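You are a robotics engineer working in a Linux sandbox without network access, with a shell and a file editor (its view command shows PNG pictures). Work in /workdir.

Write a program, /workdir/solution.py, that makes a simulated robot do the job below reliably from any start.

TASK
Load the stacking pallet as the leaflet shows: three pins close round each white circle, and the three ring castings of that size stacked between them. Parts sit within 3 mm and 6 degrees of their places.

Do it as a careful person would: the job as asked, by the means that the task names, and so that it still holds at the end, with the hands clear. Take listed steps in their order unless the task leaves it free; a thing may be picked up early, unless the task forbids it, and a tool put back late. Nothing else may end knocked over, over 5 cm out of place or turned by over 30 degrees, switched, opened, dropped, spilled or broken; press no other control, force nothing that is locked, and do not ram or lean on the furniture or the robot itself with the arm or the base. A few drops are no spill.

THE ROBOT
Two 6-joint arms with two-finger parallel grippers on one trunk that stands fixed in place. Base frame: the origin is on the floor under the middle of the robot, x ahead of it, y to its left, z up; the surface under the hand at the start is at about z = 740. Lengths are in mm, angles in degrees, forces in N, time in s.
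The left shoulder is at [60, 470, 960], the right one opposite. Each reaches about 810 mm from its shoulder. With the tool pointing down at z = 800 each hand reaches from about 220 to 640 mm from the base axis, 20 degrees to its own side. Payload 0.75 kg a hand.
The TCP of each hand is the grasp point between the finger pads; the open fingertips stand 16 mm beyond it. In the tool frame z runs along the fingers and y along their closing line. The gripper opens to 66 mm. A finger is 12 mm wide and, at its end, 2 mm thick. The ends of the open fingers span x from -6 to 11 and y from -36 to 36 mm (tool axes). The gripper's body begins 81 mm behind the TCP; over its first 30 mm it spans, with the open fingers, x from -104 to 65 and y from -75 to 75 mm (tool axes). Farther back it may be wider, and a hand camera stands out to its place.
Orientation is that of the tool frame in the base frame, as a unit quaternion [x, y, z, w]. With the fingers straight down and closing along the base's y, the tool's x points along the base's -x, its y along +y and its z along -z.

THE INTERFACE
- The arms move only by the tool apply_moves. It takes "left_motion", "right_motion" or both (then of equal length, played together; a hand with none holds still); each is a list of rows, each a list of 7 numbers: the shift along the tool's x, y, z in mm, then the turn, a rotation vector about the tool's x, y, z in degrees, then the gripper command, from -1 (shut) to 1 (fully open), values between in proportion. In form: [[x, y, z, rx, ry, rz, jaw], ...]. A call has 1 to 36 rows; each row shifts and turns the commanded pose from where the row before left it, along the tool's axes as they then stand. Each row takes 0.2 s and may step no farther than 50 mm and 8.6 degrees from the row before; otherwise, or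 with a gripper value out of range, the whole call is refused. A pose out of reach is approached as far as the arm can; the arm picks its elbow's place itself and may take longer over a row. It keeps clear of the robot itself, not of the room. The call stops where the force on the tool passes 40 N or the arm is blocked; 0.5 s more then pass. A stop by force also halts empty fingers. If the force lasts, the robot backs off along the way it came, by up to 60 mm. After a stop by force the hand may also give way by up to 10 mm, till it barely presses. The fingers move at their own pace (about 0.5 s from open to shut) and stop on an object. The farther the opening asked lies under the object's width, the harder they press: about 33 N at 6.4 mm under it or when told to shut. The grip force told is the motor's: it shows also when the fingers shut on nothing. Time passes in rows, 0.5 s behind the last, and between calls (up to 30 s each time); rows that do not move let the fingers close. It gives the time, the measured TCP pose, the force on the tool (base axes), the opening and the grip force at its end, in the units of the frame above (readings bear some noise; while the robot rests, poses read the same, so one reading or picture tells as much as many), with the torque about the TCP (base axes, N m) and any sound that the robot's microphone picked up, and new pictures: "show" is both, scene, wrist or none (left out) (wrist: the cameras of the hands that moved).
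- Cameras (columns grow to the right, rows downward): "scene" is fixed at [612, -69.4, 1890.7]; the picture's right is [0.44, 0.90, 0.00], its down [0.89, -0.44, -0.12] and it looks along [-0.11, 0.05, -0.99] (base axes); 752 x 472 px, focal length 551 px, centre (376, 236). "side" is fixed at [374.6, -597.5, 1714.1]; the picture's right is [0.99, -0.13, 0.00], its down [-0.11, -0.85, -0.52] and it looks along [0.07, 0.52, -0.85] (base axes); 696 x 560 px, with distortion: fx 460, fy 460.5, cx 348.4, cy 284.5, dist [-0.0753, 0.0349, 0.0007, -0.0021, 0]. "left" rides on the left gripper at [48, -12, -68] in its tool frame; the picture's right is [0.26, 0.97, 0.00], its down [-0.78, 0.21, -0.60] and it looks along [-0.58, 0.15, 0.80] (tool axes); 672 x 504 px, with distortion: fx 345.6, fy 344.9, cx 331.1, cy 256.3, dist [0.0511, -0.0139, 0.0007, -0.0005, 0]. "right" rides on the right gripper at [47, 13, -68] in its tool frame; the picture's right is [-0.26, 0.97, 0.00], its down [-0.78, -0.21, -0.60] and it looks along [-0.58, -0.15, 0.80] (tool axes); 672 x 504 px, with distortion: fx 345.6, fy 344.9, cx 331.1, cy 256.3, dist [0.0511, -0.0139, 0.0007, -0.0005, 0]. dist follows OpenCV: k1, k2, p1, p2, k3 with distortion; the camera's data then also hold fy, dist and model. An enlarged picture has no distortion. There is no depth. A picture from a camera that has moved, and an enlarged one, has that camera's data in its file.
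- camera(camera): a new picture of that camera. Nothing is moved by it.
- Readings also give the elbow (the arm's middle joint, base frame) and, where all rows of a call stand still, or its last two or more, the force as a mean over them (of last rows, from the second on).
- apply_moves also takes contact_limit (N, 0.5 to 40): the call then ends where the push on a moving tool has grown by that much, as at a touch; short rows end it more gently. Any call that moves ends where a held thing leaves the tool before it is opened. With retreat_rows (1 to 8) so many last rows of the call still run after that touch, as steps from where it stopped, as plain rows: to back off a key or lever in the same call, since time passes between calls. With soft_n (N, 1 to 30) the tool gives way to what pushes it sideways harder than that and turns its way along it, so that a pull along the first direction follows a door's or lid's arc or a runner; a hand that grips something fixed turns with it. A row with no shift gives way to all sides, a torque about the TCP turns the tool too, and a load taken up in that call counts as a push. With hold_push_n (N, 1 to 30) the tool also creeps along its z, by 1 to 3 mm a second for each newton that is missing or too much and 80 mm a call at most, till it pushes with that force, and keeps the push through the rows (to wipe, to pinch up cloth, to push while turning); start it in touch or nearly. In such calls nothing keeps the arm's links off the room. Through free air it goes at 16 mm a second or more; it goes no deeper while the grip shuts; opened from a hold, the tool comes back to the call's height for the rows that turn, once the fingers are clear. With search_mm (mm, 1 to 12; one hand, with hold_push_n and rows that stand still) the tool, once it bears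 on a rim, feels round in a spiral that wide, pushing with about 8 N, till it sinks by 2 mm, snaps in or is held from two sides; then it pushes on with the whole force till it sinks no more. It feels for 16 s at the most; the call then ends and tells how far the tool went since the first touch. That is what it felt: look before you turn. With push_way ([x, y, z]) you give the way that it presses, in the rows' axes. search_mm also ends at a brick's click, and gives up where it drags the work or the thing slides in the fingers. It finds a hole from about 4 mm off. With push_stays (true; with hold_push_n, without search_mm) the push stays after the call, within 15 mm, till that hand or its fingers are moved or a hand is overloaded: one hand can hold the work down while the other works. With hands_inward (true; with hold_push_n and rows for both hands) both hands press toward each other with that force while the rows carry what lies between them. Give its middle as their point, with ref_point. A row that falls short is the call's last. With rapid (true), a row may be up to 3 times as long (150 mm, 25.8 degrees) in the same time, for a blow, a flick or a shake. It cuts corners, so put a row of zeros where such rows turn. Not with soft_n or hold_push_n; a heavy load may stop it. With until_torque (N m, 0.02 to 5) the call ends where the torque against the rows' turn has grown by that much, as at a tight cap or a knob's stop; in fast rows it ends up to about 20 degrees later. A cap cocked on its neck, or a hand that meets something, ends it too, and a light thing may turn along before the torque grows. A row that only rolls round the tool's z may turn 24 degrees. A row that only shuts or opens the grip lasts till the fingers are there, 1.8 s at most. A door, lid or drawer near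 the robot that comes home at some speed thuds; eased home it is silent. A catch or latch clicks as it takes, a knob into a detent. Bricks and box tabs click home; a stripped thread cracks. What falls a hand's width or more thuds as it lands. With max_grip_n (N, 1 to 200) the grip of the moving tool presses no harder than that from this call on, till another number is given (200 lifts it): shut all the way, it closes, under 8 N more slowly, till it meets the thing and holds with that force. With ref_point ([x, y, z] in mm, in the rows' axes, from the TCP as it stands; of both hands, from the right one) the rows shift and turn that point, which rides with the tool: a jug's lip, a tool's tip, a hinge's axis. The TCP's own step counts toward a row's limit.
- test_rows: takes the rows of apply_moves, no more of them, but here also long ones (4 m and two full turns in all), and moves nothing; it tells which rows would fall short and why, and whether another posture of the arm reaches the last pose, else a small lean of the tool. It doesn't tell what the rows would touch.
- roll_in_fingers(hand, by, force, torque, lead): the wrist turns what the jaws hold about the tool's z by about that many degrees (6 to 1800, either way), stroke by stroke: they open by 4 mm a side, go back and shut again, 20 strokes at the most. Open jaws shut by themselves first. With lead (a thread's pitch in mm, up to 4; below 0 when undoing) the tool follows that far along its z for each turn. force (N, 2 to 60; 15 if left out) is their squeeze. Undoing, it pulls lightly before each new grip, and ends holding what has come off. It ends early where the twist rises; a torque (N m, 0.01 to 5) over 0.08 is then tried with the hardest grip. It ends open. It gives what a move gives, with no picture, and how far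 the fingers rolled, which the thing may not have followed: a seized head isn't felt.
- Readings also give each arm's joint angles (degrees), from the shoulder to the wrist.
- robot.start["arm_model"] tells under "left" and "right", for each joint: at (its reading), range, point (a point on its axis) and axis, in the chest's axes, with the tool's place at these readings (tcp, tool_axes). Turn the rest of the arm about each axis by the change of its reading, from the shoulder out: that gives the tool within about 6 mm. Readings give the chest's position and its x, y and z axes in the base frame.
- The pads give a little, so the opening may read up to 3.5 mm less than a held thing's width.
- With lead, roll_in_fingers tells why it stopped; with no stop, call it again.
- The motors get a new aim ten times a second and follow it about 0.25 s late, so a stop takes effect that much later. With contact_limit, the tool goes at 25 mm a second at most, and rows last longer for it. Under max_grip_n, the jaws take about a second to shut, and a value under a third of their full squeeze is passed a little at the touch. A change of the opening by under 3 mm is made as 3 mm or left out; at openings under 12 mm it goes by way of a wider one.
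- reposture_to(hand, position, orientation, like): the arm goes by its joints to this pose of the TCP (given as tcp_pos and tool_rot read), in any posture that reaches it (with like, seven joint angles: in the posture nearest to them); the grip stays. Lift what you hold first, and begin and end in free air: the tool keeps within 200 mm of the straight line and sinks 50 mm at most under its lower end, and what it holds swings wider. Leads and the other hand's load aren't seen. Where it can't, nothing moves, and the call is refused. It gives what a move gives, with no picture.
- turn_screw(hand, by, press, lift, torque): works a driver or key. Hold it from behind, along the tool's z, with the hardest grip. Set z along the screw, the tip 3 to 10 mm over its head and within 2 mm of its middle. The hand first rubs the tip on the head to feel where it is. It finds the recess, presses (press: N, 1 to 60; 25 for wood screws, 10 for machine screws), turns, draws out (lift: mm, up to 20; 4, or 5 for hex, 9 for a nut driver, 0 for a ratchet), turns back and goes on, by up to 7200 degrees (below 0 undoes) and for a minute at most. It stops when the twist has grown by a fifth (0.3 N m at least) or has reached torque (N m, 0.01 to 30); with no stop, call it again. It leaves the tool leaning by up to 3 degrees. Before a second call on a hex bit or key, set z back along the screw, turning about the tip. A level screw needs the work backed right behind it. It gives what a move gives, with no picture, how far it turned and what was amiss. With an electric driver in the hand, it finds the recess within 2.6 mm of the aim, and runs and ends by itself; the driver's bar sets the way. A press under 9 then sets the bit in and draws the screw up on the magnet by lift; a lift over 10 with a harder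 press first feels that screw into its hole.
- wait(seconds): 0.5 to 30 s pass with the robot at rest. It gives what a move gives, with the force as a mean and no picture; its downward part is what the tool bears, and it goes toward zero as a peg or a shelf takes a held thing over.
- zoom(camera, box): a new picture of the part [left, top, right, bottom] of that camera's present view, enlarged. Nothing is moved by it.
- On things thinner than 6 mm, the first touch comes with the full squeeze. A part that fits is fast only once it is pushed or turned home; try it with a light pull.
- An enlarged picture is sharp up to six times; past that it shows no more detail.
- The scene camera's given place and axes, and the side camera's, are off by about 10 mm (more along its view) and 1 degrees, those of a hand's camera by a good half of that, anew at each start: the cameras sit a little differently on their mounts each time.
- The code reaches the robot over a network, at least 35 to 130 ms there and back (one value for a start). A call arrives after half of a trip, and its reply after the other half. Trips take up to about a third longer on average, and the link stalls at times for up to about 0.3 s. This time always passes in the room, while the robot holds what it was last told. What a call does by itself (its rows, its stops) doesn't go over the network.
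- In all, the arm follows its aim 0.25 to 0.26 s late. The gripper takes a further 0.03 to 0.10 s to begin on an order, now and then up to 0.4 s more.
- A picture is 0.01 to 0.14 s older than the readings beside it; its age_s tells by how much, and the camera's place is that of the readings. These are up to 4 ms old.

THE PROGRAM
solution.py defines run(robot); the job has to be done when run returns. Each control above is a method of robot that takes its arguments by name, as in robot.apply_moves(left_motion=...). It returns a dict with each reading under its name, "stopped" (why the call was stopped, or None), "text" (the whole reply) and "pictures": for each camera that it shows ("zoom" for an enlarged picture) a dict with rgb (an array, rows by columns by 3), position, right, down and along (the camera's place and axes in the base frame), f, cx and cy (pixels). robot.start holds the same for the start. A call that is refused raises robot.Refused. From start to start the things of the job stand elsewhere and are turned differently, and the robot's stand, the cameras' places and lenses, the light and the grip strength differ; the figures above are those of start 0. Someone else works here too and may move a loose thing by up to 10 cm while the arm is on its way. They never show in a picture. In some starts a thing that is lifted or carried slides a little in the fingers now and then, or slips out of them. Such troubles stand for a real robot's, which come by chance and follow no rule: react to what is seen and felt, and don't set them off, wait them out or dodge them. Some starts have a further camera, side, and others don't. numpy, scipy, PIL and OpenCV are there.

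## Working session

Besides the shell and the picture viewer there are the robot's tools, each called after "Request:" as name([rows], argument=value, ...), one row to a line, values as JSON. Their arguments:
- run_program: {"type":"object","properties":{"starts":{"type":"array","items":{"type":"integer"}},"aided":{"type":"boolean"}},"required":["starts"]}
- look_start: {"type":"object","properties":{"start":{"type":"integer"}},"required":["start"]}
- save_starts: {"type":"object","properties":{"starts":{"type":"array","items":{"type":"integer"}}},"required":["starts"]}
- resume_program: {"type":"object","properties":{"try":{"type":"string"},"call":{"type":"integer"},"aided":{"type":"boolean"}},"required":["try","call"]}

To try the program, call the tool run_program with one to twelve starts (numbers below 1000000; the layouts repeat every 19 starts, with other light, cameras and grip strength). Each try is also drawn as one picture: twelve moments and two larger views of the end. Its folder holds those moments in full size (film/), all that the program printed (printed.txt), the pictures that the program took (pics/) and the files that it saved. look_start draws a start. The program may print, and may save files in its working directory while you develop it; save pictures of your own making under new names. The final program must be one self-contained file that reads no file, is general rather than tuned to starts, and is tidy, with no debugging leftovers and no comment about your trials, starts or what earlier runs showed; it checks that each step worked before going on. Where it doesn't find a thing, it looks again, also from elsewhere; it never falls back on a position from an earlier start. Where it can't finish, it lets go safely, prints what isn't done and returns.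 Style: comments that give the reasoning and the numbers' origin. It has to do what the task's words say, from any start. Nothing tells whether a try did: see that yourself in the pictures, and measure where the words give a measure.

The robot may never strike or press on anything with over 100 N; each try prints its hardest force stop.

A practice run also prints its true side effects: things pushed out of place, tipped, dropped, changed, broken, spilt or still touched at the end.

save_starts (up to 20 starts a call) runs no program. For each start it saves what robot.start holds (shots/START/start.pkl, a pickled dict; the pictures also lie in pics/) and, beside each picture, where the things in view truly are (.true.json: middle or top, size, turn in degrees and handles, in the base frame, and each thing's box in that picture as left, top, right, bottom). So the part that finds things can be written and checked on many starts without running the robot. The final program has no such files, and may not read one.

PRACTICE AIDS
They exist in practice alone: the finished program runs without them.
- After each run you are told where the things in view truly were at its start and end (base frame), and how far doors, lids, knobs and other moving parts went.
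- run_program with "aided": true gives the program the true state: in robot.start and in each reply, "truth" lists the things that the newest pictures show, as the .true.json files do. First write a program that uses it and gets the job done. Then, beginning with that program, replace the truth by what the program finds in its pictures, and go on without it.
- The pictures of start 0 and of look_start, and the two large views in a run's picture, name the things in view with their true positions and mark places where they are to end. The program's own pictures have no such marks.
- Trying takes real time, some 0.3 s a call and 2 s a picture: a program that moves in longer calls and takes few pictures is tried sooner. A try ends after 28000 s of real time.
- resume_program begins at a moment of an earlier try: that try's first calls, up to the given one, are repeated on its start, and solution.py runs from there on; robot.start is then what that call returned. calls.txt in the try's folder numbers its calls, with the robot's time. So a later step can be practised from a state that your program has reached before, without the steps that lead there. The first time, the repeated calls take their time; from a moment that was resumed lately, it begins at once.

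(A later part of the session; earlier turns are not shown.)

```bash
cd /workdir && for s in 6 17; do echo == $s; grep -n -A75 "RECENTRE medium ring (1, 2)" runs/025_start$s/dev.txt | head -95 | cut -c1-170; done
```

```text
== 6
424:RECENTRE medium ring (1, 2) [ 1.3 -0.  -0. ] cost 0.5
425-  pallet True 88 0.72 [0.1 0.  0.1] [-0.   0.1 -0.1]
426-  pallet False 54 0.82 [ 0. -0.  0.] [-0.1  0.2 -0.2]
427-  placed 72 0.75 [ 0.2 -0.4] [ 1.1  0.4 -0.7]
428-  grip at [ 1.4 -0.5  7.3]
429-  centre [ 2.3 -2.7 -0.1]
430-  centre [ 0.8 -1.3 -0.1]
431-  centre [-0.5 -0.7 -0.2]
432-  let go [ 0.6 -0.6 -0.2] [-3.3 -1.7 -4. ]
433-  sprang [-1.4  0.8 -0.2]
434-  pallet False 56 0.76 [-0.1  0.  -0. ] [ 0.1  0.2 -0.1]
435-  placed 86 0.86 [ 0.3 -0.4] [ 1.7  5.3 -0.9]
436:RECENTRE medium ring (1, 2) [ 1.7  5.3 -0. ] cost 0.5
437-  pallet True 84 0.74 [ 0.   0.  -0.1] [ 0.2 -0.2  0.1]
438-  pallet False 56 0.82 [ 0.  -0.1  0. ] [-0.1  0.  -0.1]
439-  placed 82 0.85 [ 0.1 -0.4] [ 1.5  5.  -0.5]
440-  grip at [-0.9 -0.9  6.4]
441-  centre [ 3.1 -2.2  0.1]
442-  centre [ 0.6 -0.8  0.1]
443-  centre [-0.3 -0.6 -0. ]
444-  let go [ 0.5 -0.4 -0. ] [-2.2 -1.5 -4. ]
445-  sprang [ 0.1 -0.4  0.2]
446-  pallet False 57 0.77 [ 0. -0. -0.] [ 0.1 -0.1 -0.1]
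447-  placed 86 0.85 [ 0.2 -0.5] [ 0.9  3.1 -0.7]
448:RECENTRE medium ring (1, 2) [ 0.9  3.1 -0. ] cost 0.5
449-  pallet True 88 0.73 [ 0.1 -0.   0. ] [0.1 0.2 0.2]
450-  pallet False 56 0.82 [-0.  -0.1 -0. ] [-0.1  0.1 -0.1]
451-  placed 79 0.81 [ 0.1 -0.6] [ 0.7  3.1 -0.6]
452-  grip at [ 0.1 -0.5  4.9]
453-  centre [ 3.3 -2.8 -0.1]
454-  centre [ 0.8 -1.5 -0.2]
455-  centre [-0.4 -0.8  0.2]
456-  let go [ 0.7 -0.5  0.2] [-3.3 -2.  -4. ]
457-  sprang [-0.1  0.4  0.7]
458-  pallet False 54 0.74 [ 0. -0. -0.] [-0. -0. -0.]
459-  placed 84 0.85 [ 0.2 -0.5] [ 1.4  4.1 -0.6]
460:RECENTRE medium ring (1, 2) [ 1.4  4.1 -0. ] cost 0.5
461-  pallet True 87 0.71 [0.  0.1 0. ] [0.3 0.2 0.2]
462-  pallet False 55 0.82 [-0.  -0.1 -0. ] [-0.2 -0.  -0.2]
463-  placed 83 0.83 [ 0.3 -0.5] [ 1.2  3.9 -0.7]
464-  grip at [0.3 0.  5.2]
465-  centre [ 4.5 -2.5 -0.1]
466-  centre [ 1.1 -1.  -0.1]
467-  centre [-0.  -0.1  0.2]
468-  let go [ 0.1 -0.1  0.2] [-3.  -3.1 -4. ]
469-  sprang [-0.8 -0.5 -1.3]
470-  pallet False 54 0.74 [ 0. -0. -0.] [-0.1  0.  -0.1]
471-  placed 84 0.84 [ 0.3 -0.6] [ 0.8  3.9 -0.7]
472-Not done: a medium ring lies 4.0 mm from its place
473-plan small ring (2, 0) cost 3.2 right tilt 36 depth 9 free [ 668.6 -195.4  756. ] -> free [380.   0. 756.]
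474-  ring 117 1.0 [ 0.1 -0.2] [-3.1 -0.3 -0.1]
475-  ring 80 0.89 [0. 0.] [ 0. -0.  0.]
476-  grip at [-0.2  0.8  0.7]
477-  lifted 14.8 [-1.2 -1.3 23.7]
478-  held 70 0.9 [ 0.2 -0.2] [ 3.4 -1.6 -0.3] 
479-  held 61 0.78 [-0.2 -0.5] [ 0.1  0.1 -0.1] 
480-  touch 6 [2.5 1.3 0.2]
481-  sprang [-0.5  0.4  0.3]
482-plan small ring (2, 0) cost 0.5 right tilt 12 depth 10 free [380.   0. 756.] -> stack [2 0]
483-  ring 114 1.0 [ 0.2 -0.4] [ 2.8  0.4 -0.3]
484-  ring 91 0.96 [ 0.1 -0. ] [0.1 0.  0.1]
485-  grip at [-2.1 -0.3  0.7]
486-  lifted 12.9 [-0.5 -0.4 24.8]
487-  held 69 0.93 [ 0.3 -0.1] [0.6 0.4 0.5] 
488-  held 59 0.8 [-0.3 -0.3] [ 0.1 -0.1 -0.2] 
489-  pallet True 138 0.77 [ 0.7 -0.2 -0. ] [-1.5 -0.2  0.2]
490-  held 63 0.85 [-0.  -0.1] [ 0.  -0.  -0.1] 
491-  pallet True 113 0.73 [ 0.  -0.  -0.1] [ 0.4 -0.   0.1]
492-  over [-0.5  0.2  4.7]
493-  cones [  1.    0.4 -13. ]
494-  down [ 2.2 -0.4  4.2] 2.1
495-  centre [0.1 1.6 0. ]
496-  centre [-0.4  0.3  0. ]
497-  let go [-0.4 -0.3  0. ] [ 0.3 -2.1  2.1]
498-  sprang [-0.7 -0.2  1.6]
499-  pallet True 94 0.59 [ 0.  -0.1  0.1] [ 0.  -0.4  0.6]
500-  placed 71 0.85 [ 0.4 -0.3] [-0.6 -1.3 -1. ]
501-RECENTRE small ring (2, 0) [-0.6 -1.3 -0. ] cost 1.0
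502-  pallet True 105 0.61 [ 0.  -0.1  0. ] [ 0.3 -0.   0.2]
503-  pallet True 63 0.62 [ 0.1 -0.1 -0. ] [ 0.6 -0.3 -0.4]
504-  placed 55 0.96 [ 0.  -0.5] [-0.7 -1.8 -0.8]
505-  grip at [-0.7  0.9  2.8]
506-  centre [ 1.4 -1.5  0.5]
507-  centre [ 1.6 -1.4  0.5]
508-  centre [ 0.1 -0.   0.4]
509-  let go [0.1 0.1 0.4] [-3.3 -1.8 -4. ]
510-  sprang [-1.1 -0.7 -0. ]
511-  pallet True 99 0.6 [-0.  -0.1  0. ] [-0.1  0.3  0.4]
512-  placed 69 0.8 [ 0.3 -0.4] [-0.3  0.1 -1.2]
513-plan small ring (2, 1) cost 4.1 left tilt 36 depth 9 free [720.1 384.1 756. ] -> free [380.   0. 756.]
514-  ring 111 0.95 [-0.  -0.2] [ 0.3 -1.7 -0.1]
515-  ring 103 0.9 [-0.  0.] [ 0.1 -0.   0. ]
516-  grip at [0.5 0.9 0.2]
517-  lifted 14.4 [-1.3  0.3 21.1]
518-  held 54 0.76 [ 0.1 -1. ] [ 4.2 -1.3 -0.1] SLID
== 17
351:RECENTRE medium ring (1, 2) [-0.   1.1 -0. ] cost 0.5
352-  pallet True 93 0.79 [-0.1 -0.1 -0.1] [0.3 0.3 0.3]
353-  pallet False 54 0.84 [-0.1 -0.1  0. ] [-0.3  0.1 -0.3]
354-  placed 76 0.82 [ 0.1 -0.3] [-0.3  1.  -0.3]
355-  grip at [-1.4  1.5  3.5]
356-  centre [ 2.7 -0.3  0.3]
357-  centre [ 2.5 -0.3  0.1]
358-  centre [0.6 0.2 0. ]
359-  let go [-0.   0.6  0. ] [-1.8 -3.6 -4. ]
360-  sprang [ 0.1 -0.4  0.3]
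361-  pallet False 59 0.83 [ 0. -0. -0.] [ 0.1 -0.1 -0. ]
362-  placed 91 0.93 [ 0.1 -0.2] [ 0.5  3.7 -0.4]
363:RECENTRE medium ring (1, 2) [ 0.5  3.7 -0. ] cost 0.5
364-  pallet False 84 0.86 [ 0.1 -0.  -0. ] [-0.1  0.   0.3]
365-  pallet False 57 0.88 [-0.1 -0.1 -0. ] [ 0.1  0.3 -0.2]
366-  placed 84 0.87 [ 0.1 -0.3] [ 0.5  3.8 -0.3]
367-  grip at [ 1.8 -0.   6.5]
368-  centre [ 4.9 -2.1 -0.1]
369-  centre [ 1.4 -1.4  0. ]
370-  centre [ 0.  -0.8  0.1]
371-  let go [ 0.8 -0.2  0.1] [-3.6 -3.4 -4. ]
372-  sprang [0.6 1.3 2.2]
373-  pallet False 53 0.79 [ 0.  -0.1 -0. ] [-0.1 -0.2 -0. ]
374-  placed 83 0.92 [-0.  0.] [ 2.1  4.6 -0.2]
375:RECENTRE medium ring (1, 2) [ 2.1  4.6 -0. ] cost 0.5
376-  pallet False 83 0.78 [0.  0.  0.1] [ 0.6 -0.1  0.1]
377-  pallet False 57 0.89 [-0.  -0.  -0.1] [-0.   0.1 -0.2]
378-  placed 89 0.91 [ 0.3 -0.3] [ 2.   4.1 -0.4]
379-  grip at [0.2 0.6 9.3]
380-  centre [ 2.9 -1.6 -0.2]
381-  centre [-0.6 -1.1 -0.3]
382-  centre [-0.5 -1.1 -0.3]
383-  centre [-0.9 -0.9 -0.4]
384-  centre [-1.  -0.9 -0.4]
385-  let go [ 0.5 -1.2 -0.4] [-3.2  1.2 -4. ]
386-  sprang [-0.6  0.2  0.2]
387-  pallet False 58 0.82 [-0.  -0.1  0. ] [-0.1  0.1 -0.1]
388-  placed 89 0.9 [ 0.2 -0.4] [ 1.7  2.6 -0.3]
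389:RECENTRE medium ring (1, 2) [ 1.7  2.6 -0. ] cost 0.5
390-  pallet False 81 0.85 [ 0.1  0.  -0. ] [-0.   0.   0.4]
391-  pallet False 54 0.84 [ 0. -0.  0.] [-0.1 -0.2 -0. ]
392-  placed 86 0.89 [ 0.2 -0.4] [ 1.6  3.  -0.4]
393-  grip at [ 2.6 -0.1  8.6]
394-  centre [ 3.7 -2.3 -0.4]
395-  centre [ 1.4 -1.5 -0.4]
396-  centre [ 0.  -0.8 -0.2]
397-  let go [ 0.8 -0.2 -0.2] [-3.5 -2.6 -4. ]
398-  sprang [ 0.  -0.1  0.2]
399-  pallet False 57 0.83 [-0. -0. -0.] [ 0.   0.1 -0.1]
400-  placed 90 0.9 [ 0.3 -0.3] [ 2.4  5.7 -0.4]
401-Not done: a medium ring lies 6.2 mm from its place
402-plan small ring (2, 0) cost 3.3 right tilt 36 depth 9 free [ 679.3 -208.7  756. ] -> free [330. -50. 756.]
403-  ring 114 0.98 [ 0.  -0.1] [-2.3  0.7 -0.1]
404-  ring 82 0.98 [0.1 0.1] [-0.  -0.1  0. ]
405-  grip at [-1.  -0.4  0.1]
406-  lifted 14.3 [-1.1 -1.2 22.4]
407-  held 69 0.91 [ 0.  -0.3] [ 2.1 -1.5 -0. ] 
408-  held 74 0.97 [ 0.  -0.2] [ 0.1  0.1 -0. ] 
409-  touch 6 [1.4 3.1 0.2]
410-  sprang [-0.1  0.3  0.2]
411-plan small ring (2, 0) cost 0.7 right tilt 12 depth 10 free [330. -50. 756.] -> stack [2 0]
412-  ring 113 1.0 [ 0.1 -0.3] [-0.1  4.  -0.2]
413-  ring 96 0.99 [ 0.1 -0. ] [ 0.  -0.   0.1]
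414-  grip at [-0.1  0.9  0.2]
415-  lifted 12.6 [-0.9 -3.5 23.6]
416-  held 75 0.97 [-0.2  0.2] [0.9 0.5 0.2] 
417-  held 65 0.84 [ 0.2 -0.2] [ 0.  -0.2 -0.1] 
418-  pallet True 144 0.77 [ 0.4 -0.1  0. ] [-0.7  0.3 -0.5]
419-  held 60 0.78 [-0.  -0.1] [-0.1  0.1  0.1] 
420-  pallet True 118 0.77 [-0.  0.  0.] [-0.1 -0.7  0.2]
421-  over [0.7 0.3 5.8]
422-  cones [ -0.    0.6 -12.9]
423-  down [0.4 1.  2.4] 2.7
424-  centre [-0.2  0.6  2.1]
425-  let go [-0.6 -0.   2.1] [ 0.6 -0.5  2.7]
426-  sprang [-0.  -0.5  0.3]
427-  pallet False 82 0.66 [-0. -0.  0.] [0.4 0.1 0.4]
428-  placed 71 0.82 [ 0.1 -0.3] [-1.5 -1.3 -0.5]
429-RECENTRE small ring (2, 0) [-1.5 -1.3 -0. ] cost 1.9
430-  pallet False 89 0.67 [ 0. -0. -0.] [0.3 0.2 0.3]
431-  pallet True 55 0.59 [ 0.1 -0.1 -0. ] [ 0.6 -0.1 -0.2]
432-  placed 59 0.87 [ 0.  -0.3] [-1.8 -1.6 -0.7]
433-  grip at [ 1.8 -0.1  7.7]
434-  centre [-0.1 -0.6  0.2]
435-  let go [ 0.6 -0.3  0.2] [-0.2 -0.3 -4. ]
436-  sprang [ 0.6 -0.5  0.3]
437-  pallet True 95 0.66 [-0.  -0.2  0. ] [-0.2  0.1 -0.2]
438-  placed 73 0.81 [ 0.2 -0.4] [ 1.1  2.2 -0.9]
439-RECENTRE small ring (2, 0) [ 1.1  2.2 -0. ] cost 1.9
440-  pallet True 99 0.66 [-0. -0. -0.] [0.  0.2 0.4]
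441-  pallet False 51 0.62 [ 0.1  0.  -0. ] [ 0.1 -0.3 -0. ]
442-  placed 61 0.92 [-0.  -0.4] [ 0.9  1.9 -0.4]
443-  grip at [ 1.9 -0.4  6.7]
444-  centre [ 2.3 -0.9 -0.1]
445-  centre [ 2.2 -0.9  0.2]
```

```bash
cd /workdir && for s in 3 6 9 1 8 12 14 17; do echo == $s; grep -E "^plan .*ring|let go|sprang|placed|RECENTRE" runs/025_start$s/dev.txt | awk '/^plan/{p=1} p' | cut -c1-140 | awk '/^plan/{printf "\n%s %s %s %s %s %s %s %s |", $2,$4,$5,$7,$8,$10,$12,$13; next} /RECENTRE/{printf "\n    R |"; next} {printf " %s", $0}' | sed -E 's/ +/ /g' | cut -c1-230; echo; done
```

```text
== 3

large (0, 0) 2.2 left 18 9 free | let go [ 1.5 1. -0.7] [ 1. 4.4 -4. ] sprang [-0.7 0.3 1. ] placed 51 0.88 [ 0.1 -0. ] [0.2 1.7 0. ]
 R | placed 48 0.92 [-0.3 -0.4] [ 0.2 1.8 -0.1] let go [ 0.3 -0.7 -0. ] [-0. 0.3 -4. ] sprang [-0.4 -0. 1.1] placed 49 0.88 [0. 0.] [ 1.1 -0.6 -0.2]
large (0, 1) 0.8 left 30 9 free | let go [0. 0.8 0. ] [-5.7 -0.6 -4. ] sprang [ 0.2 -2.3 1.1] placed 48 0.84 [0.1 0.3] [-0.2 0.8 -0.1]
large (0, 2) 1.9 right 33 9 free | let go [-0.3 0.2 -0.7] [-2.9 0. -4. ] sprang [-0.9 -1.5 0.4] placed 92 0.96 [ 0.3 -0.2] [-0.8 0.2 0.3]
medium (1, 0) 0.4 right 12 10 free | let go [ 0.9 0.1 -0.4] [-3.3 -1.8 -4. ] sprang [-0.1 -0.2 0.8] placed 73 0.81 [ 0.1 -0.4] [ 0.7 -0.8 -0.6]
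 R | placed 63 0.89 [-0.1 -0.5] [ 0.7 -0.8 -0.4] let go [ 1.1 -0.2 0.1] [-5.1 1.2 -4. ] sprang [-3. -0.4 -2. ] placed 80 0.84 [ 0.2 -0.3] [-0.3 -0.7 -0.4]
medium (1, 1) 2.1 left 0 10 free | sprang [-0.1 -0.5 0.4]
medium (1, 1) 0.1 right 18 9 free | let go [ 0.6 0.6 -0.3] [-0. -0. -4.] sprang [-0.6 -0.3 0.4] placed 82 0.92 [ 0. -0.1] [ 0.3 1.1 -0.3]
 R | placed 72 0.87 [ 0.3 -0.3] [ 0.3 0.5 -0.4] let go [ 0.6 0.5 -0.5] [ 0.6 0.5 -4. ] sprang [0.1 0.4 0.5] placed 83 0.89 [ 0.1 -0.3] [ 1.2 3.3 -0.7]
 R | placed 68 0.85 [ 0.3 -0.4] [ 1.1 2.8 -0.4] let go [ 0.2 0.4 -0.1] [-2.5 -3.1 -4. ] sprang [-0.2 -0.2 0.2] placed 84 0.88 [ 0.3 -0.4] [ 0.6 2.2 -0.6]
 R | placed 70 0.86 [ 0.4 -0.5] [ 0.5 2.3 -0.6] let go [ 0.2 0.2 -0.5] [-1.4 -2.5 -4. ] sprang [-0.4 -1.1 -0.1] placed 84 0.87 [ 0.4 -0.4] [ 0.5 2.1 -0.8]
medium (1, 2) 2.3 left 24 9 free | sprang [2.7 0.6 0.4]
medium (1, 2) 0.1 right 18 9 free | let go [-0.3 -0.5 0.8] [-0. -0. -4.] sprang [-1.9 -1.8 -2.7] placed 70 0.91 [ 0.1 -0. ] [-0.6 -0.6 0.6]
small (2, 0) 1.7 right 12 10 free | let go [ 0.3 0.8 -0.1] [-2.7 -2.9 -4. ] sprang [ 0. -0.1 0.3] placed 68 0.79 [ 0.3 -0.1] [ 0.1 0.5 -0.6]
small (2, 1) 5.4 left 42 9 free | sprang [ 0.2 -1.1 1. ]
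small (2, 1) 0.0 right 6 10 free | let go [-0.2 0.3 -0. ] [-1.9 -1. -4. ] sprang [-0.1 0.1 0.2] placed 66 0.72 [0.1 0.2] [-0.3 -0.4 -0.5]
small (2, 2) 5.5 left 45 9 free | sprang [ 0.2 -1. 0.5]
small (2, 2) 0.0 right 6 10 free | let go [-1.5 -0.1 -0.5] [-0.2 -4.6 -4. ] sprang [-1.1 0. -0.8] placed 64 0.76 [-0.2 0. ] [-1.7 -0.7 -0.3]
 R | placed 59 0.79 [-0. -0.] [-1.7 -0.5 -0.2] let go [-0.2 -0.8 -0.2] [-0.3 -0.3 -4. ] sprang [-0.3 -0.2 0.3] placed 65 0.76 [-0.2 -0.1] [-0.1 -1.4 -1. ]

== 6

large (0, 0) 0.2 left 12 10 free | let go [0.8 0.1 1. ] [-1.2 -0.3 -4. ] sprang [-0.9 0.3 0.2] placed 80 0.83 [-0.1 -0.3] [ 0.8 0.4 -0.7]
large (0, 1) 0.1 left 12 10 free | let go [ 0.5 -0.7 -1.6] [ 0.7 0.3 -4. ] sprang [0.4 1.2 0.3] placed 84 0.87 [-0. -0.2] [ 0.6 -1.1 -0.9]
 R | placed 57 0.85 [-0.1 -0.3] [ 0.1 -1.4 -0.6] let go [-0.3 -1.1 -0.6] [ 0.6 8. -4. ] sprang [1.4 2. 0.7] placed 57 0.8 [-0.1 -0.2] [ 2.8 -2.8 -1.8]
 R | placed 62 0.93 [-0.1 -0.4] [ 2.3 -1.8 -0.5] let go [ 0.1 -0.4 -0.8] [-1. 5.1 -4. ] sprang [0.2 1.4 0.7] placed 58 0.82 [-0.2 0. ] [ 2.3 -0.9 -0.4]
 R | placed 59 0.91 [-0.1 -0.2] [ 2.4 -1.1 -0.6] let go [-0.8 0. -0.7] [ 0.3 5.7 -4. ] sprang [1.4 0.2 1.1] placed 57 0.81 [-0.2 -0.1] [ 2.1 -0.6 -0.6]
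large (0, 2) 2.1 right 0 10 free | sprang [-2.1 1.3 1.2]
large (0, 2) 0.1 left 18 9 free | let go [-0.5 0.6 -1.1] [-5. 1.9 -4. ] sprang [-0.3 0.5 0.1] placed 67 0.88 [ 0.1 -0. ] [-0.7 0.4 -0.4]
medium (1, 0) 4.3 right 24 9 free | let go [ 0.3 -0.2 7.8] [-1. 3.6 10.8] sprang [ 0.3 -0.1 0.9] placed 71 0.87 [ 0.1 -0.1] [ 1. -0.6 -0.5]
 R | placed 72 0.89 [ 0.1 -0.2] [ 1.3 -0.7 -0.6] let go [-0.4 -0.5 0.6] [-3.5 -4.2 -4. ] sprang [-0.2 0.2 0.7] placed 52 0.88 [ 0.1 -0. ] [ 0.2 0.7 -0.4]
medium (1, 1) 1.6 left 30 9 free | let go [ 0.5 0.8 -1. ] [ 2.9 5.4 -4. ] sprang [-1.5 1.6 -0.2] placed 76 0.9 [-0.1 -0.3] [-0.2 1.7 -0.8]
 R | placed 69 0.88 [ 0.2 -0.2] [ 0.3 1.4 -0.5] let go [ 0.5 -0.7 -0.1] [-3.3 -1.4 -4. ] sprang [-0.3 -0.3 0.1] placed 71 0.91 [-0. -0.1] [ 2. 3.5 -0.8]
 R | placed 71 0.93 [ 0.3 -0.1] [ 1.9 3.4 -0.7] let go [ 0.3 -0.6 -0.2] [-4.1 -2.6 -4. ] sprang [ 0.2 -1. -0.7] placed 71 0.92 [ 0.1 -0.1] [ 1.9 3.7 -0.8]
 R | placed 80 0.89 [ 0.2 -0.2] [ 1.7 3.5 -0.5] let go [-0.5 -0.1 -0. ] [-2.1 -2.9 -4. ] sprang [ 0.7 -0. 0.5] placed 68 0.88 [-0.1 -0.1] [-0.1 1.7 -0.8]
medium (1, 2) 1.1 left 33 9 free | let go [ 0.8 0.1 -0.9] [-3.7 -0.4 -4. ] sprang [-0.3 0.6 -0.5] placed 87 0.86 [-0. -0.3] [ 1.3 -0. -0.9]
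 R | placed 72 0.75 [ 0.2 -0.4] [ 1.1 0.4 -0.7] let go [ 0.6 -0.6 -0.2] [-3.3 -1.7 -4. ] sprang [-1.4 0.8 -0.2] placed 86 0.86 [ 0.3 -0.4] [ 1.7 5.3 -0.9]
 R | placed 82 0.85 [ 0.1 -0.4] [ 1.5 5. -0.5] let go [ 0.5 -0.4 -0. ] [-2.2 -1.5 -4. ] sprang [ 0.1 -0.4 0.2] placed 86 0.85 [ 0.2 -0.5] [ 0.9 3.1 -0.7]
 R | placed 79 0.81 [ 0.1 -0.6] [ 0.7 3.1 -0.6] let go [ 0.7 -0.5 0.2] [-3.3 -2. -4. ] sprang [-0.1 0.4 0.7] placed 84 0.85 [ 0.2 -0.5] [ 1.4 4.1 -0.6]
 R | placed 83 0.83 [ 0.3 -0.5] [ 1.2 3.9 -0.7] let go [ 0.1 -0.1 0.2] [-3. -3.1 -4. ] sprang [-0.8 -0.5 -1.3] placed 84 0.84 [ 0.3 -0.6] [ 0.8 3.9 -0.7]
small (2, 0) 3.2 right 36 9 free | sprang [-0.5 0.4 0.3]
small (2, 0) 0.5 right 12 10 free | let go [-0.4 -0.3 0. ] [ 0.3 -2.1 2.1] sprang [-0.7 -0.2 1.6] placed 71 0.85 [ 0.4 -0.3] [-0.6 -1.3 -1. ]
 R | placed 55 0.96 [ 0. -0.5] [-0.7 -1.8 -0.8] let go [0.1 0.1 0.4] [-3.3 -1.8 -4. ] sprang [-1.1 -0.7 -0. ] placed 69 0.8 [ 0.3 -0.4] [-0.3 0.1 -1.2]
small (2, 1) 4.1 left 36 9 free | sprang [ 0.1 -0.5 0.3]
small (2, 1) 0.4 right 12 10 free | let go [ 0.6 0.4 -0.8] [-2.6 -0.3 -4. ] sprang [-1.4 -0.4 -0.5] placed 80 0.87 [ 0.1 -0.1] [ 0.1 0.1 -1.1]
small (2, 2) 6.5 left 45 9 free | sprang [ 0.1 -0.4 0.3]
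small (2, 2) 0.1 right 12 10 free | let go [ 0.1 0.6 -1.5] [-0.8 -1.7 -4. ] sprang [-1.2 -0.9 0.2] placed 79 0.84 [0. 0.] [-0.5 0.2 -1.2]

== 9

large (0, 0) 0.2 left 12 10 free | let go [ 0.2 -0.1 -0.5] [-0. -0. -4.] sprang [-0.9 0.9 0.9] placed 41 0.71 [ 0.3 -0.1] [ 0. -1.4 -2.1]
 R | placed 33 0.75 [ 0. -0.3] [-0.4 -0.1 -0.1] let go [-0.6 -0.6 0.1] [-0.6 -0.6 -4. ] sprang [-0.1 -0.1 0. ] placed 46 0.81 [-0. -0.] [ 0.3 -2. -1.8]
 R | placed 30 0.68 [-0.3 0.3] [-0.3 -0.9 -0.4] let go [-0.4 -0.7 0.1] [-0.4 7.1 -4. ] sprang [ 0.9 1.3 -0.7] placed 37 0.65 [-0.2 -0.2] [ 1.3 -2. -0.3]
 R | placed 36 0.75 [ 0. -0.] [ 1.6 -2. -0.2] let go [0.1 0.1 0.2] [-2.7 1.5 -4. ] sprang [-1.4 2. -0.5] placed 42 0.74 [-0.1 -0.2] [-0.8 0.9 -0.6]
large (0, 1) 0.1 left 12 10 free | let go [ 0.1 -0.6 -0.1] [-0. -0. -4.] sprang [-0.1 0.6 -0.1] placed 44 0.8 [0.2 0. ] [-0.4 -0.9 -0.2]
large (0, 2) 2.1 right 0 10 free | sprang [-2.8 1.4 1.1]
large (0, 2) 0.0 left 12 10 free | let go [ 0.5 0.4 -0.6] [-0. -0. -4.] sprang [ 0.7 -0.8 -0.4] placed 37 0.8 [ 0. -0.2] [ 1.7 -1. -0.5]
 R | placed 46 0.9 [ 0. -0.1] [ 1.8 -1. -0.5] let go [ 0.6 -0.2 0.1] [-3.9 3.2 -4. ] sprang [1.6 0.4 2.6] placed 38 0.76 [ 0.1 -0. ] [ 2.3 -0.8 -0.4]
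 R | placed 42 0.88 [-0.1 -0.1] [ 2.4 -0.7 -0.6] let go [0.4 0.5 0.1] [-3.8 1.1 -4. ] sprang [-0.5 -0.5 -0.7] placed 34 0.69 [-0. 0.1] [ 1.3 0.3 -0.4]
medium (1, 0) 4.6 right 24 9 free | let go [-0. -0.1 8.3] [ 0.2 1.1 10.9] sprang [0.4 1.3 2.8] placed 55 0.87 [-0.3 -0.2] [ 0.7 -0.3 -0.4]
medium (1, 1) 1.5 left 30 9 free | let go [ 0. -0.2 -0.1] [ 0.5 1.6 -4. ] sprang [-1.1 1.7 -1.9] placed 46 0.82 [ 0.2 -0.2] [ 0.8 -1.9 -1.7]
 R | placed 57 0.97 [-0. -0.2] [-0.2 -0.1 -0.3] let go [ 0.3 -0.6 0.2] [ 0.3 -0.6 -4. ] sprang [-0.7 0.7 1. ] placed 51 0.94 [-0.2 -0. ] [ 2.6 3.3 -0.5]
 R | placed 58 0.95 [ 0. -0.2] [ 2.3 3.1 -0.3] let go [0.4 0.2 0.1] [-1.5 -2.6 -4. ] sprang [0.8 0.5 0.5] placed 56 1.0 [-0. -0.1] [ 2.7 4.1 -0.6]
 R | placed 57 0.95 [ 0. -0.3] [ 2.3 3.9 -0.1] let go [0.2 0.4 0.3] [-2.2 -4. -4. ] sprang [-0.8 -0.4 -0.8] placed 57 0.97 [-0. -0.1] [ 1.5 3.1 -0.5]
 R | placed 55 0.92 [ 0. -0.3] [ 1.2 2.7 -0.1] let go [-0.1 -0.5 0.4] [-1.7 -3.4 -4. ] sprang [ 0.5 -0.2 0.7] placed 54 0.98 [ 0. -0.1] [ 2.3 3.3 -0.5]
medium (1, 2) 2.4 left 27 9 free | let go [-0.3 0.2 1.3] [-2.5 4.8 -4. ] sprang [-0.1 1.6 0.2] placed 57 0.92 [ 0. -0.1] [ 0.5 0.3 -0.2]
small (2, 0) 0.6 right 12 10 free | let go [-0.5 -0.3 -0.8] [-0.7 -1.6 -2.3] sprang [-0.1 -0. 0.4] placed 38 0.6 [ 0.1 -0.2] [-0. -0.3 -0.8]
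small (2, 1) 2.7 left 24 9 free | sprang [ 0.8 -0.8 0.7]
small (2, 1) 0.5 right 12 10 free | let go [-0. -1.5 -0.1] [-1.5 -3.3 -4. ] sprang [0.5 1.1 0.1] placed 75 0.88 [-0.1 0.1] [ 0.2 -1.5 -0.3]
 R | placed 67 0.89 [ 0. -0.] [ 0.3 -2.3 -0.1] let go [ 0.1 -0.8 0. ] [-4.2 1.2 -4. ] sprang [-0.4 -0.2 -0.1] placed 72 0.82 [ 0. -0.1] [-0.6 0.3 -0.5]
small (2, 2) 2.5 left 33 9 free | sprang [-0.6 -0.5 -0.1]
small (2, 2) 0.1 right 18 9 free | let go [0.2 0.7 0.1] [-2. -3.5 -4. ] sprang [-0.8 -0. -0.3] placed 60 0.83 [ 0.1 -0.3] [-0.1 1. 0. ]

== 1

large (0, 0) 0.2 left 12 10 free | let go [-0.3 0.2 0. ] [-2.7 1.5 -4. ] sprang [-0.4 0.9 0.4] placed 72 0.8 [-0. -0.1] [-0.4 0.2 -0.2]
large (0, 1) 0.2 left 18 9 free | let go [-0.6 -0.1 -0.5] [-0. -0. -4.] sprang [-1.4 1.1 -0.3] placed 47 0.71 [0.3 0. ] [-0.8 0. -0.2]
large (0, 2) 2.1 right 0 10 free | sprang [-0. -0.6 0.8]
large (0, 2) 0.1 left 18 9 free | let go [ 0.1 0.6 -0.8] [-3.9 -0.3 -4. ] sprang [-0.5 0.3 -0.5] placed 56 0.84 [0.1 0. ] [-0.1 0.6 -0.4]
medium (1, 0) 4.2 right 24 9 free |
medium (1, 0) 4.3 right 24 9 free | let go [-0.3 0.5 9.5] [0. 0. 5.6] sprang [-0.1 -0.3 0.4] placed 68 0.86 [-0.3 -0.2] [ 0.1 0.1 -0.4]
medium (1, 1) 1.5 left 30 9 free | let go [ 0.9 0.2 -0.6] [-1.4 0.3 -4. ] sprang [-1. 0.8 -0.3] placed 76 0.94 [ 0. -0.1] [ 1.1 0.3 -0.4]
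 R | placed 63 0.84 [-0. -0.] [ 0.6 0.7 -0.3] let go [0.6 0.1 0.3] [-2.1 -3.4 -4. ] sprang [ 0.3 -0.5 0.7] placed 68 0.93 [ 0.2 -0.2] [ 1.6 2.8 -0.3]
 R | placed 68 0.87 [ 0.2 -0.2] [ 0.8 3. -0.4] let go [ 0. -0.3 -0.2] [-1. -3.8 -4. ] sprang [-1. 0.1 -0.7] placed 72 0.95 [ 0.2 -0.3] [ 1.6 2.5 -0.3]
 R | placed 68 0.88 [ 0.2 -0.2] [ 1.2 2.5 -0.4] let go [-0.5 0.8 0.1] [-0.8 -5.5 -4. ] sprang [ 1.9 -1.5 1.4] placed 74 0.99 [ 0.3 -0.3] [ 1.5 4.3 -0.4]
 R | placed 70 0.89 [ 0.1 -0.4] [ 1.5 4.4 -0.3] let go [ 0.1 0.9 -0.1] [-0.9 -1.8 -4. ] sprang [0.3 0.7 0.7] placed 70 0.96 [ 0.1 -0.3] [ 1.4 4.1 -0.3]
medium (1, 2) 3.2 left 12 10 free | sprang [-5.2 -2.2 -0.1]
medium (1, 2) 0.4 right 36 9 free | let go [-0.2 0.1 -0.2] [-1.2 -3. -4. ] sprang [ 0.3 -0.1 -0.3] placed 82 0.85 [ 0.2 -0.3] [-0.6 -0.2 -0.3]
small (2, 0) 2.8 right 27 9 free | sprang [-3.2 0.8 0.3]
small (2, 0) 0.5 right 12 10 free | let go [-0.2 -0.7 1.9] [ 1.9 -1.6 3.1] sprang [-0.7 0.1 0.4] placed 63 0.78 [ 0.2 -0.2] [ 0.1 -0.9 -0.7]
small (2, 1) 6.0 left 42 9 free | sprang [ 0.2 0.2 -2.3]
small (2, 1) 0.4 right 12 10 free | let go [-0.2 -0.1 -1.7] [-0. -0. -4.] sprang [-0.8 -0.9 -1. ] placed 73 0.84 [0.2 0.1] [-0.7 -0.6 -1.1]
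small (2, 2) 6.1 left 42 9 free | sprang [-0.6 0. -0.1]
small (2, 2) 0.1 right 12 10 free | let go [-0.4 0.1 -0.1] [-1.4 -2.1 -4. ] sprang [-1.8 -0.6 -0. ] placed 82 0.98 [-0. 0.] [-0.7 -0.1 -0.5]

== 8

large (0, 0) 0.2 left 12 10 free | let go [ 0.8 -0.1 -0.1] [-3.8 0.9 -4. ] sprang [-0.2 -0.2 0.3] placed 65 0.81 [ 0.1 -0.2] [ 0.7 0.2 -0.4]
large (0, 1) 0.1 left 12 10 free | let go [ 0.4 -0.4 -0.3] [-0. -0. -4.] sprang [-2.1 -0. 0.2] placed 42 0.82 [-0.3 -0.4] [-0.5 0.2 -0.4]
large (0, 2) 2.1 right 0 10 free | sprang [-1.7 1.3 0.8]
large (0, 2) 0.1 left 12 10 free |
large (0, 2) 0.1 left 12 10 free | let go [ 0.5 0. -0.6] [-2.3 1.3 -4. ] sprang [-0. -0.5 0.5] placed 45 0.96 [-0.3 -0.1] [ 0.5 0.4 -0.5]
medium (1, 0) 4.1 right 24 9 free | let go [-0.3 0.5 6.9] [-0.9 -2. 5.7] sprang [0.1 1.1 0.9] placed 66 0.88 [ 0.5 -0.2] [-0.6 -0.1 -0.3]
medium (1, 1) 1.5 left 30 9 free | let go [ 0.7 -0.3 3.1] [-2.1 -0.1 -2.4] sprang [-0.8 0.5 -0.5] placed 69 0.96 [-0.1 -0.1] [ 0.2 -0.2 -0.7]
medium (1, 2) 3.1 left 12 10 free | sprang [1.8 0. 0.3]
medium (1, 2) 0.4 right 33 9 free | let go [-0. 0.9 0.5] [-0. -0. -4.] sprang [-1.2 -0.4 -0.5] placed 84 0.85 [ 0.1 -0.1] [-0.6 0.2 -0. ]
small (2, 0) 0.5 right 12 10 free | let go [ 0.3 -0.2 4.6] [-1.2 1.1 2.8] sprang [0.6 0.5 0.3] placed 72 0.8 [ 0.3 -0.4] [ 0.2 -0.6 -0.9]
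small (2, 1) 2.8 left 33 9 free | sprang [-0.5 0.1 -0. ]
small (2, 1) 0.4 right 12 10 free | let go [ 0.8 -0. -0.1] [-3.8 -1.9 -4. ] sprang [-0.5 -0.3 -0.2] placed 86 0.9 [0.1 0. ] [ 0.6 -0.3 -0.6]
small (2, 2) 2.9 left 36 9 free | sprang [-0.7 -0.5 0.4]
small (2, 2) 0.1 right 12 10 free | let go [-0.1 0.9 -0.9] [ 1.4 -4.1 -4. ] sprang [ 0.7 -2.8 -0.2] placed 73 0.84 [-0.1 0.1] [-0.5 0.4 -0.8]

== 12

large (0, 0) 0.2 left 12 10 free | let go [1.6 0.2 0.1] [-4. -3. -4.] sprang [ 0.2 -0.4 1. ] placed 74 0.85 [-0. -0.3] [ 1.7 0.1 -0.5]
 R | placed 62 0.83 [-0.1 -0.4] [ 1.8 0.7 -0.3] let go [1. 0.9 0.1] [-4.4 -2.5 -4. ] sprang [-0.1 -0.4 0. ] placed 73 0.84 [-0. -0.4] [ 1.9 -1.4 -0.8]
 R | placed 62 0.82 [-0.1 -0.4] [ 1.8 -1. -0.4] let go [ 0.4 -0.7 0.1] [-2.2 2.5 -4. ] sprang [-0.4 0.1 -1.6] placed 71 0.83 [ 0. -0.4] [ 0.5 -1.4 -0.6]
large (0, 1) 0.2 left 12 10 free | let go [-0. -0.7 -0.1] [-2.9 4. -4. ] sprang [ 0.2 -0.5 0.3] placed 50 0.88 [0.3 0.1] [ 0.2 -0.6 -0.2]
large (0, 2) 2.2 right 0 10 free | sprang [-6.6 4.9 0.8]
large (0, 2) 0.1 left 18 9 free | let go [ 0.3 -0.8 -0.1] [-1.1 1.4 -4. ] sprang [0. 0.2 0.2] placed 53 0.83 [0.3 0. ] [ 0.6 -0.8 -0.1]
medium (1, 0) 4.4 right 27 9 free | let go [-0.5 0. 14.7] [ 0. 0. 15.4] sprang [-0.4 -0.4 0.2] placed 67 0.93 [ 0.3 -0.5] [ 0.7 -1.7 0.2]
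 R | placed 63 0.93 [-0.2 -0.1] [ 1.1 -1.4 -0.1] let go [ 0.2 -0.6 -0.2] [ 0. -0.2 -4. ] sprang [-0.3 1.1 0.7] placed 56 0.89 [-0.1 0.1] [ 2. 3. -0.1]
 R | placed 67 0.92 [ 0.4 -0.2] [ 1.8 2.8 -0.2] let go [0.3 0.7 0.3] [-2.5 -4.1 -4. ] sprang [-0.5 0.6 1.8] placed 54 0.89 [-0.1 -0. ] [ 1.2 2.1 -0.1]
 R | placed 63 0.88 [ 0. -0.1] [ 1.2 2.2 -0.2] let go [-0.1 0.4 0.3] [-1.8 -3.1 -4. ] sprang [-0.5 -0.3 0.4] placed 55 0.87 [0. 0.] [ 0.8 1.9 -0.3]
medium (1, 1) 1.6 left 30 9 free | let go [ 0.4 -0.4 -0.2] [-4.4 -0.7 -4. ] sprang [-1.2 0.8 -0.5] placed 74 0.95 [-0.2 -0.2] [ 0.2 -0.4 -0.5]
medium (1, 2) 3.0 left 0 10 free | sprang [-5.5 -4.1 0.4]
medium (1, 2) 0.5 right 33 9 free | let go [ 0.5 -0.1 0.5] [-4. -0.6 -4. ] sprang [-1.3 -0.8 -0.4] placed 66 0.93 [0.1 0. ] [ 0.5 -0.3 0.3]
small (2, 0) 1.1 right 12 10 free | let go [0.7 0.4 2.6] [ 0.4 -0.9 2.6] sprang [ 0.1 -0.3 0.1] placed 52 0.68 [ 0. -0.1] [ 0.4 -0.2 -0.4]
small (2, 1) 3.9 left 36 9 free | sprang [-0.2 0.2 -0.1]
small (2, 1) 0.5 right 18 9 free | let go [0.1 0.3 0.1] [-0.8 -4.3 -4. ] sprang [0.8 0.3 0.8] placed 52 0.71 [-0.1 -0. ] [ 0.2 0. -0.4]
small (2, 2) 6.7 left 45 9 free | sprang [-1.4 0.2 0.3]
small (2, 2) 0.1 right 12 10 free | let go [ 0.5 -0.6 -0.7] [-3.6 -0.1 -4. ] sprang [-1.1 -0.2 -1.2] placed 59 0.82 [-0. 0.2] [ 0.3 -0.9 -0.3]

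== 14

large (0, 0) 0.1 left 12 10 free | let go [-0.6 -0. -0.4] [-0. -0. -4.] sprang [ 0.2 -0.2 -0.8] placed 69 0.79 [-0.1 -0. ] [-0.3 -0.1 -0.1]
large (0, 1) 0.2 left 12 10 free | let go [ 0.9 0.5 -0.7] [-2.6 -2.7 -4. ] sprang [ 0.4 -1.3 0.1] placed 67 0.88 [ 0. -0.1] [ 0.4 0.1 -0.4]
large (0, 2) 2.1 right 0 10 free | sprang [-0.3 -1. -0.4]
large (0, 2) 0.1 left 18 9 free | let go [-0.5 -0.8 -0.7] [-0.8 5.9 -4. ] sprang [-1.5 1.6 -0.1] placed 44 0.85 [-0. -0.2] [-0.6 -0.2 -0.3]
medium (1, 0) 4.9 right 30 9 free | let go [ 0.5 -0.5 14. ] [-3.1 -1. 15.8] sprang [0.3 0.3 3.1] placed 54 0.84 [-0.2 0. ] [-0.1 -0.2 0. ]
medium (1, 1) 1.6 left 30 9 free | let go [-0.3 -0.3 -0.5] [-0.5 2.1 -4. ] sprang [-0.5 -0.2 0.5] placed 75 0.91 [-0. -0.2] [ 0.5 -0.2 -0.3]
medium (1, 2) 2.8 left 30 9 free | let go [-0.4 -0.6 -0.7] [-0.3 3.2 -9. ] sprang [-0.3 0.7 -0.2] placed 84 0.92 [ 0. -0.3] [-0.3 -0.1 -0.4]
small (2, 0) 2.1 right 12 10 free | let go [-0.2 0.5 0.2] [ 0.8 -4.8 -4. ] sprang [-0.4 -2.4 -0.6] placed 66 0.75 [0.1 0.1] [-1. -0.6 -0.3]
 R | placed 55 0.86 [ 0.2 -0.4] [-1.2 -0.9 -0.4] let go [ 0.6 0.6 -0.2] [-0.2 -0.2 -4. ] sprang [ 0.6 0.3 -0.6] placed 65 0.74 [ 0.2 -0.6] [ 0.5 2. -0.8]
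 R | placed 55 0.82 [ 0.1 -0.5] [ 0.3 2. -0.5] let go [0.3 0.4 0. ] [-3.3 -2.2 -4. ] sprang [-0.1 -0.7 -0.1] placed 71 0.78 [ 0.3 -0.5] [ 0.5 2.1 -0.6]
small (2, 1) 2.7 left 24 9 free | sprang [-2.1 -2.5 0.3]
small (2, 1) 0.5 right 18 9 free | let go [0.4 0.7 1.2] [-1.7 -3.1 -4. ] sprang [-1.5 -1.1 -0.9] placed 67 0.82 [-0.1 -0. ] [-0.2 0.3 0.1]
small (2, 2) 2.6 left 36 9 free | sprang [-0.1 0.7 -1. ]
small (2, 2) 0.1 right 18 9 free | let go [ 0.6 -0.5 0.8] [-4.1 -1.2 -4. ] sprang [-0.4 -0.3 -0.1] placed 76 0.86 [-0.2 -0.1] [ 0.3 -0.7 0.1]

== 17

large (0, 0) 0.2 left 12 10 free | let go [-0.5 1.2 -0.4] [-4.9 -1.3 -4. ] sprang [-0.7 -0.3 0.2] placed 65 0.84 [-0.1 -0.2] [-0.7 1.1 -0.3]
 R | placed 58 0.84 [ 0. -0.2] [-0.5 1. -0.3] let go [ 0.8 0.1 -0.3] [-3.9 -0.7 -4. ] sprang [-2.3 -1.2 -0.4] placed 66 0.82 [-0. -0.4] [ 1. -0.9 -0.4]
large (0, 1) 0.1 left 12 10 free | let go [ 0.6 -0.3 -0. ] [-0. -0. -4.] sprang [-0.1 -0.3 0.1] placed 46 0.84 [0. 0.1] [ 0.4 -0.3 -0.4]
large (0, 2) 2.1 right 0 10 free | sprang [ 6.8 -3.4 1.5]
large (0, 2) 0.1 left 12 10 free | let go [ 0.6 0.3 -0.5] [-4.6 0.4 -4. ] sprang [-0.3 0.6 -0.8] placed 37 0.88 [-0.4 -0.4] [-0.1 0.7 -0.3]
medium (1, 0) 4.5 right 24 9 free | let go [ 0.4 -0.7 10.3] [ 0.5 1.5 11.3] sprang [0.5 0.6 2.7] placed 68 0.91 [ 0.4 -0.2] [ 0.6 -0.7 -0.1]
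medium (1, 1) 1.4 left 30 9 free | let go [-0.4 -0.5 -0.2] [-1.1 4. -4. ] sprang [1. 0.9 1.4] placed 60 0.91 [ 0.1 -0. ] [-0.4 -0.4 -0.7]
medium (1, 2) 1.2 left 30 9 free | let go [-0.3 1.2 0.1] [-0.7 4.9 -4. ] sprang [ 0.3 -0.3 0.3] placed 59 0.91 [0.1 0.1] [-0. 1.1 -0.1]
 R | placed 76 0.82 [ 0.1 -0.3] [-0.3 1. -0.3] let go [-0. 0.6 0. ] [-1.8 -3.6 -4. ] sprang [ 0.1 -0.4 0.3] placed 91 0.93 [ 0.1 -0.2] [ 0.5 3.7 -0.4]
 R | placed 84 0.87 [ 0.1 -0.3] [ 0.5 3.8 -0.3] let go [ 0.8 -0.2 0.1] [-3.6 -3.4 -4. ] sprang [0.6 1.3 2.2] placed 83 0.92 [-0. 0.] [ 2.1 4.6 -0.2]
 R | placed 89 0.91 [ 0.3 -0.3] [ 2. 4.1 -0.4] let go [ 0.5 -1.2 -0.4] [-3.2 1.2 -4. ] sprang [-0.6 0.2 0.2] placed 89 0.9 [ 0.2 -0.4] [ 1.7 2.6 -0.3]
 R | placed 86 0.89 [ 0.2 -0.4] [ 1.6 3. -0.4] let go [ 0.8 -0.2 -0.2] [-3.5 -2.6 -4. ] sprang [ 0. -0.1 0.2] placed 90 0.9 [ 0.3 -0.3] [ 2.4 5.7 -0.4]
small (2, 0) 3.3 right 36 9 free | sprang [-0.1 0.3 0.2]
small (2, 0) 0.7 right 12 10 free | let go [-0.6 -0. 2.1] [ 0.6 -0.5 2.7] sprang [-0. -0.5 0.3] placed 71 0.82 [ 0.1 -0.3] [-1.5 -1.3 -0.5]
 R | placed 59 0.87 [ 0. -0.3] [-1.8 -1.6 -0.7] let go [ 0.6 -0.3 0.2] [-0.2 -0.3 -4. ] sprang [ 0.6 -0.5 0.3] placed 73 0.81 [ 0.2 -0.4] [ 1.1 2.2 -0.9]
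 R | placed 61 0.92 [-0. -0.4] [ 0.9 1.9 -0.4] let go [-0.4 -0.3 0.5] [-3.1 -3.7 -4. ] sprang [ 0.3 -0.5 -0.2] placed 70 0.77 [ 0.3 -0.6] [ 0.2 1.7 -0.9]
small (2, 1) 3.2 left 36 9 free | sprang [ 1.4 0.2 -0.2]
small (2, 1) 0.5 right 12 10 free | let go [0.1 0.2 0.3] [-0. -0. -4.] sprang [-0.9 -1.2 -1.7] placed 60 0.77 [ 0. -0.2] [ 0. -0.9 -0.4]
small (2, 2) 8.6 left 48 9 free | sprang [-0.7 -0.6 0.8]
small (2, 2) 0.2 right 12 10 free | let go [-0.1 0.8 0.6] [-0.8 -3. -4. ] sprang [-1.5 -1.9 -0.7] placed 64 0.79 [-0.1 -0.1] [-0.9 -0.4 0.4]
```

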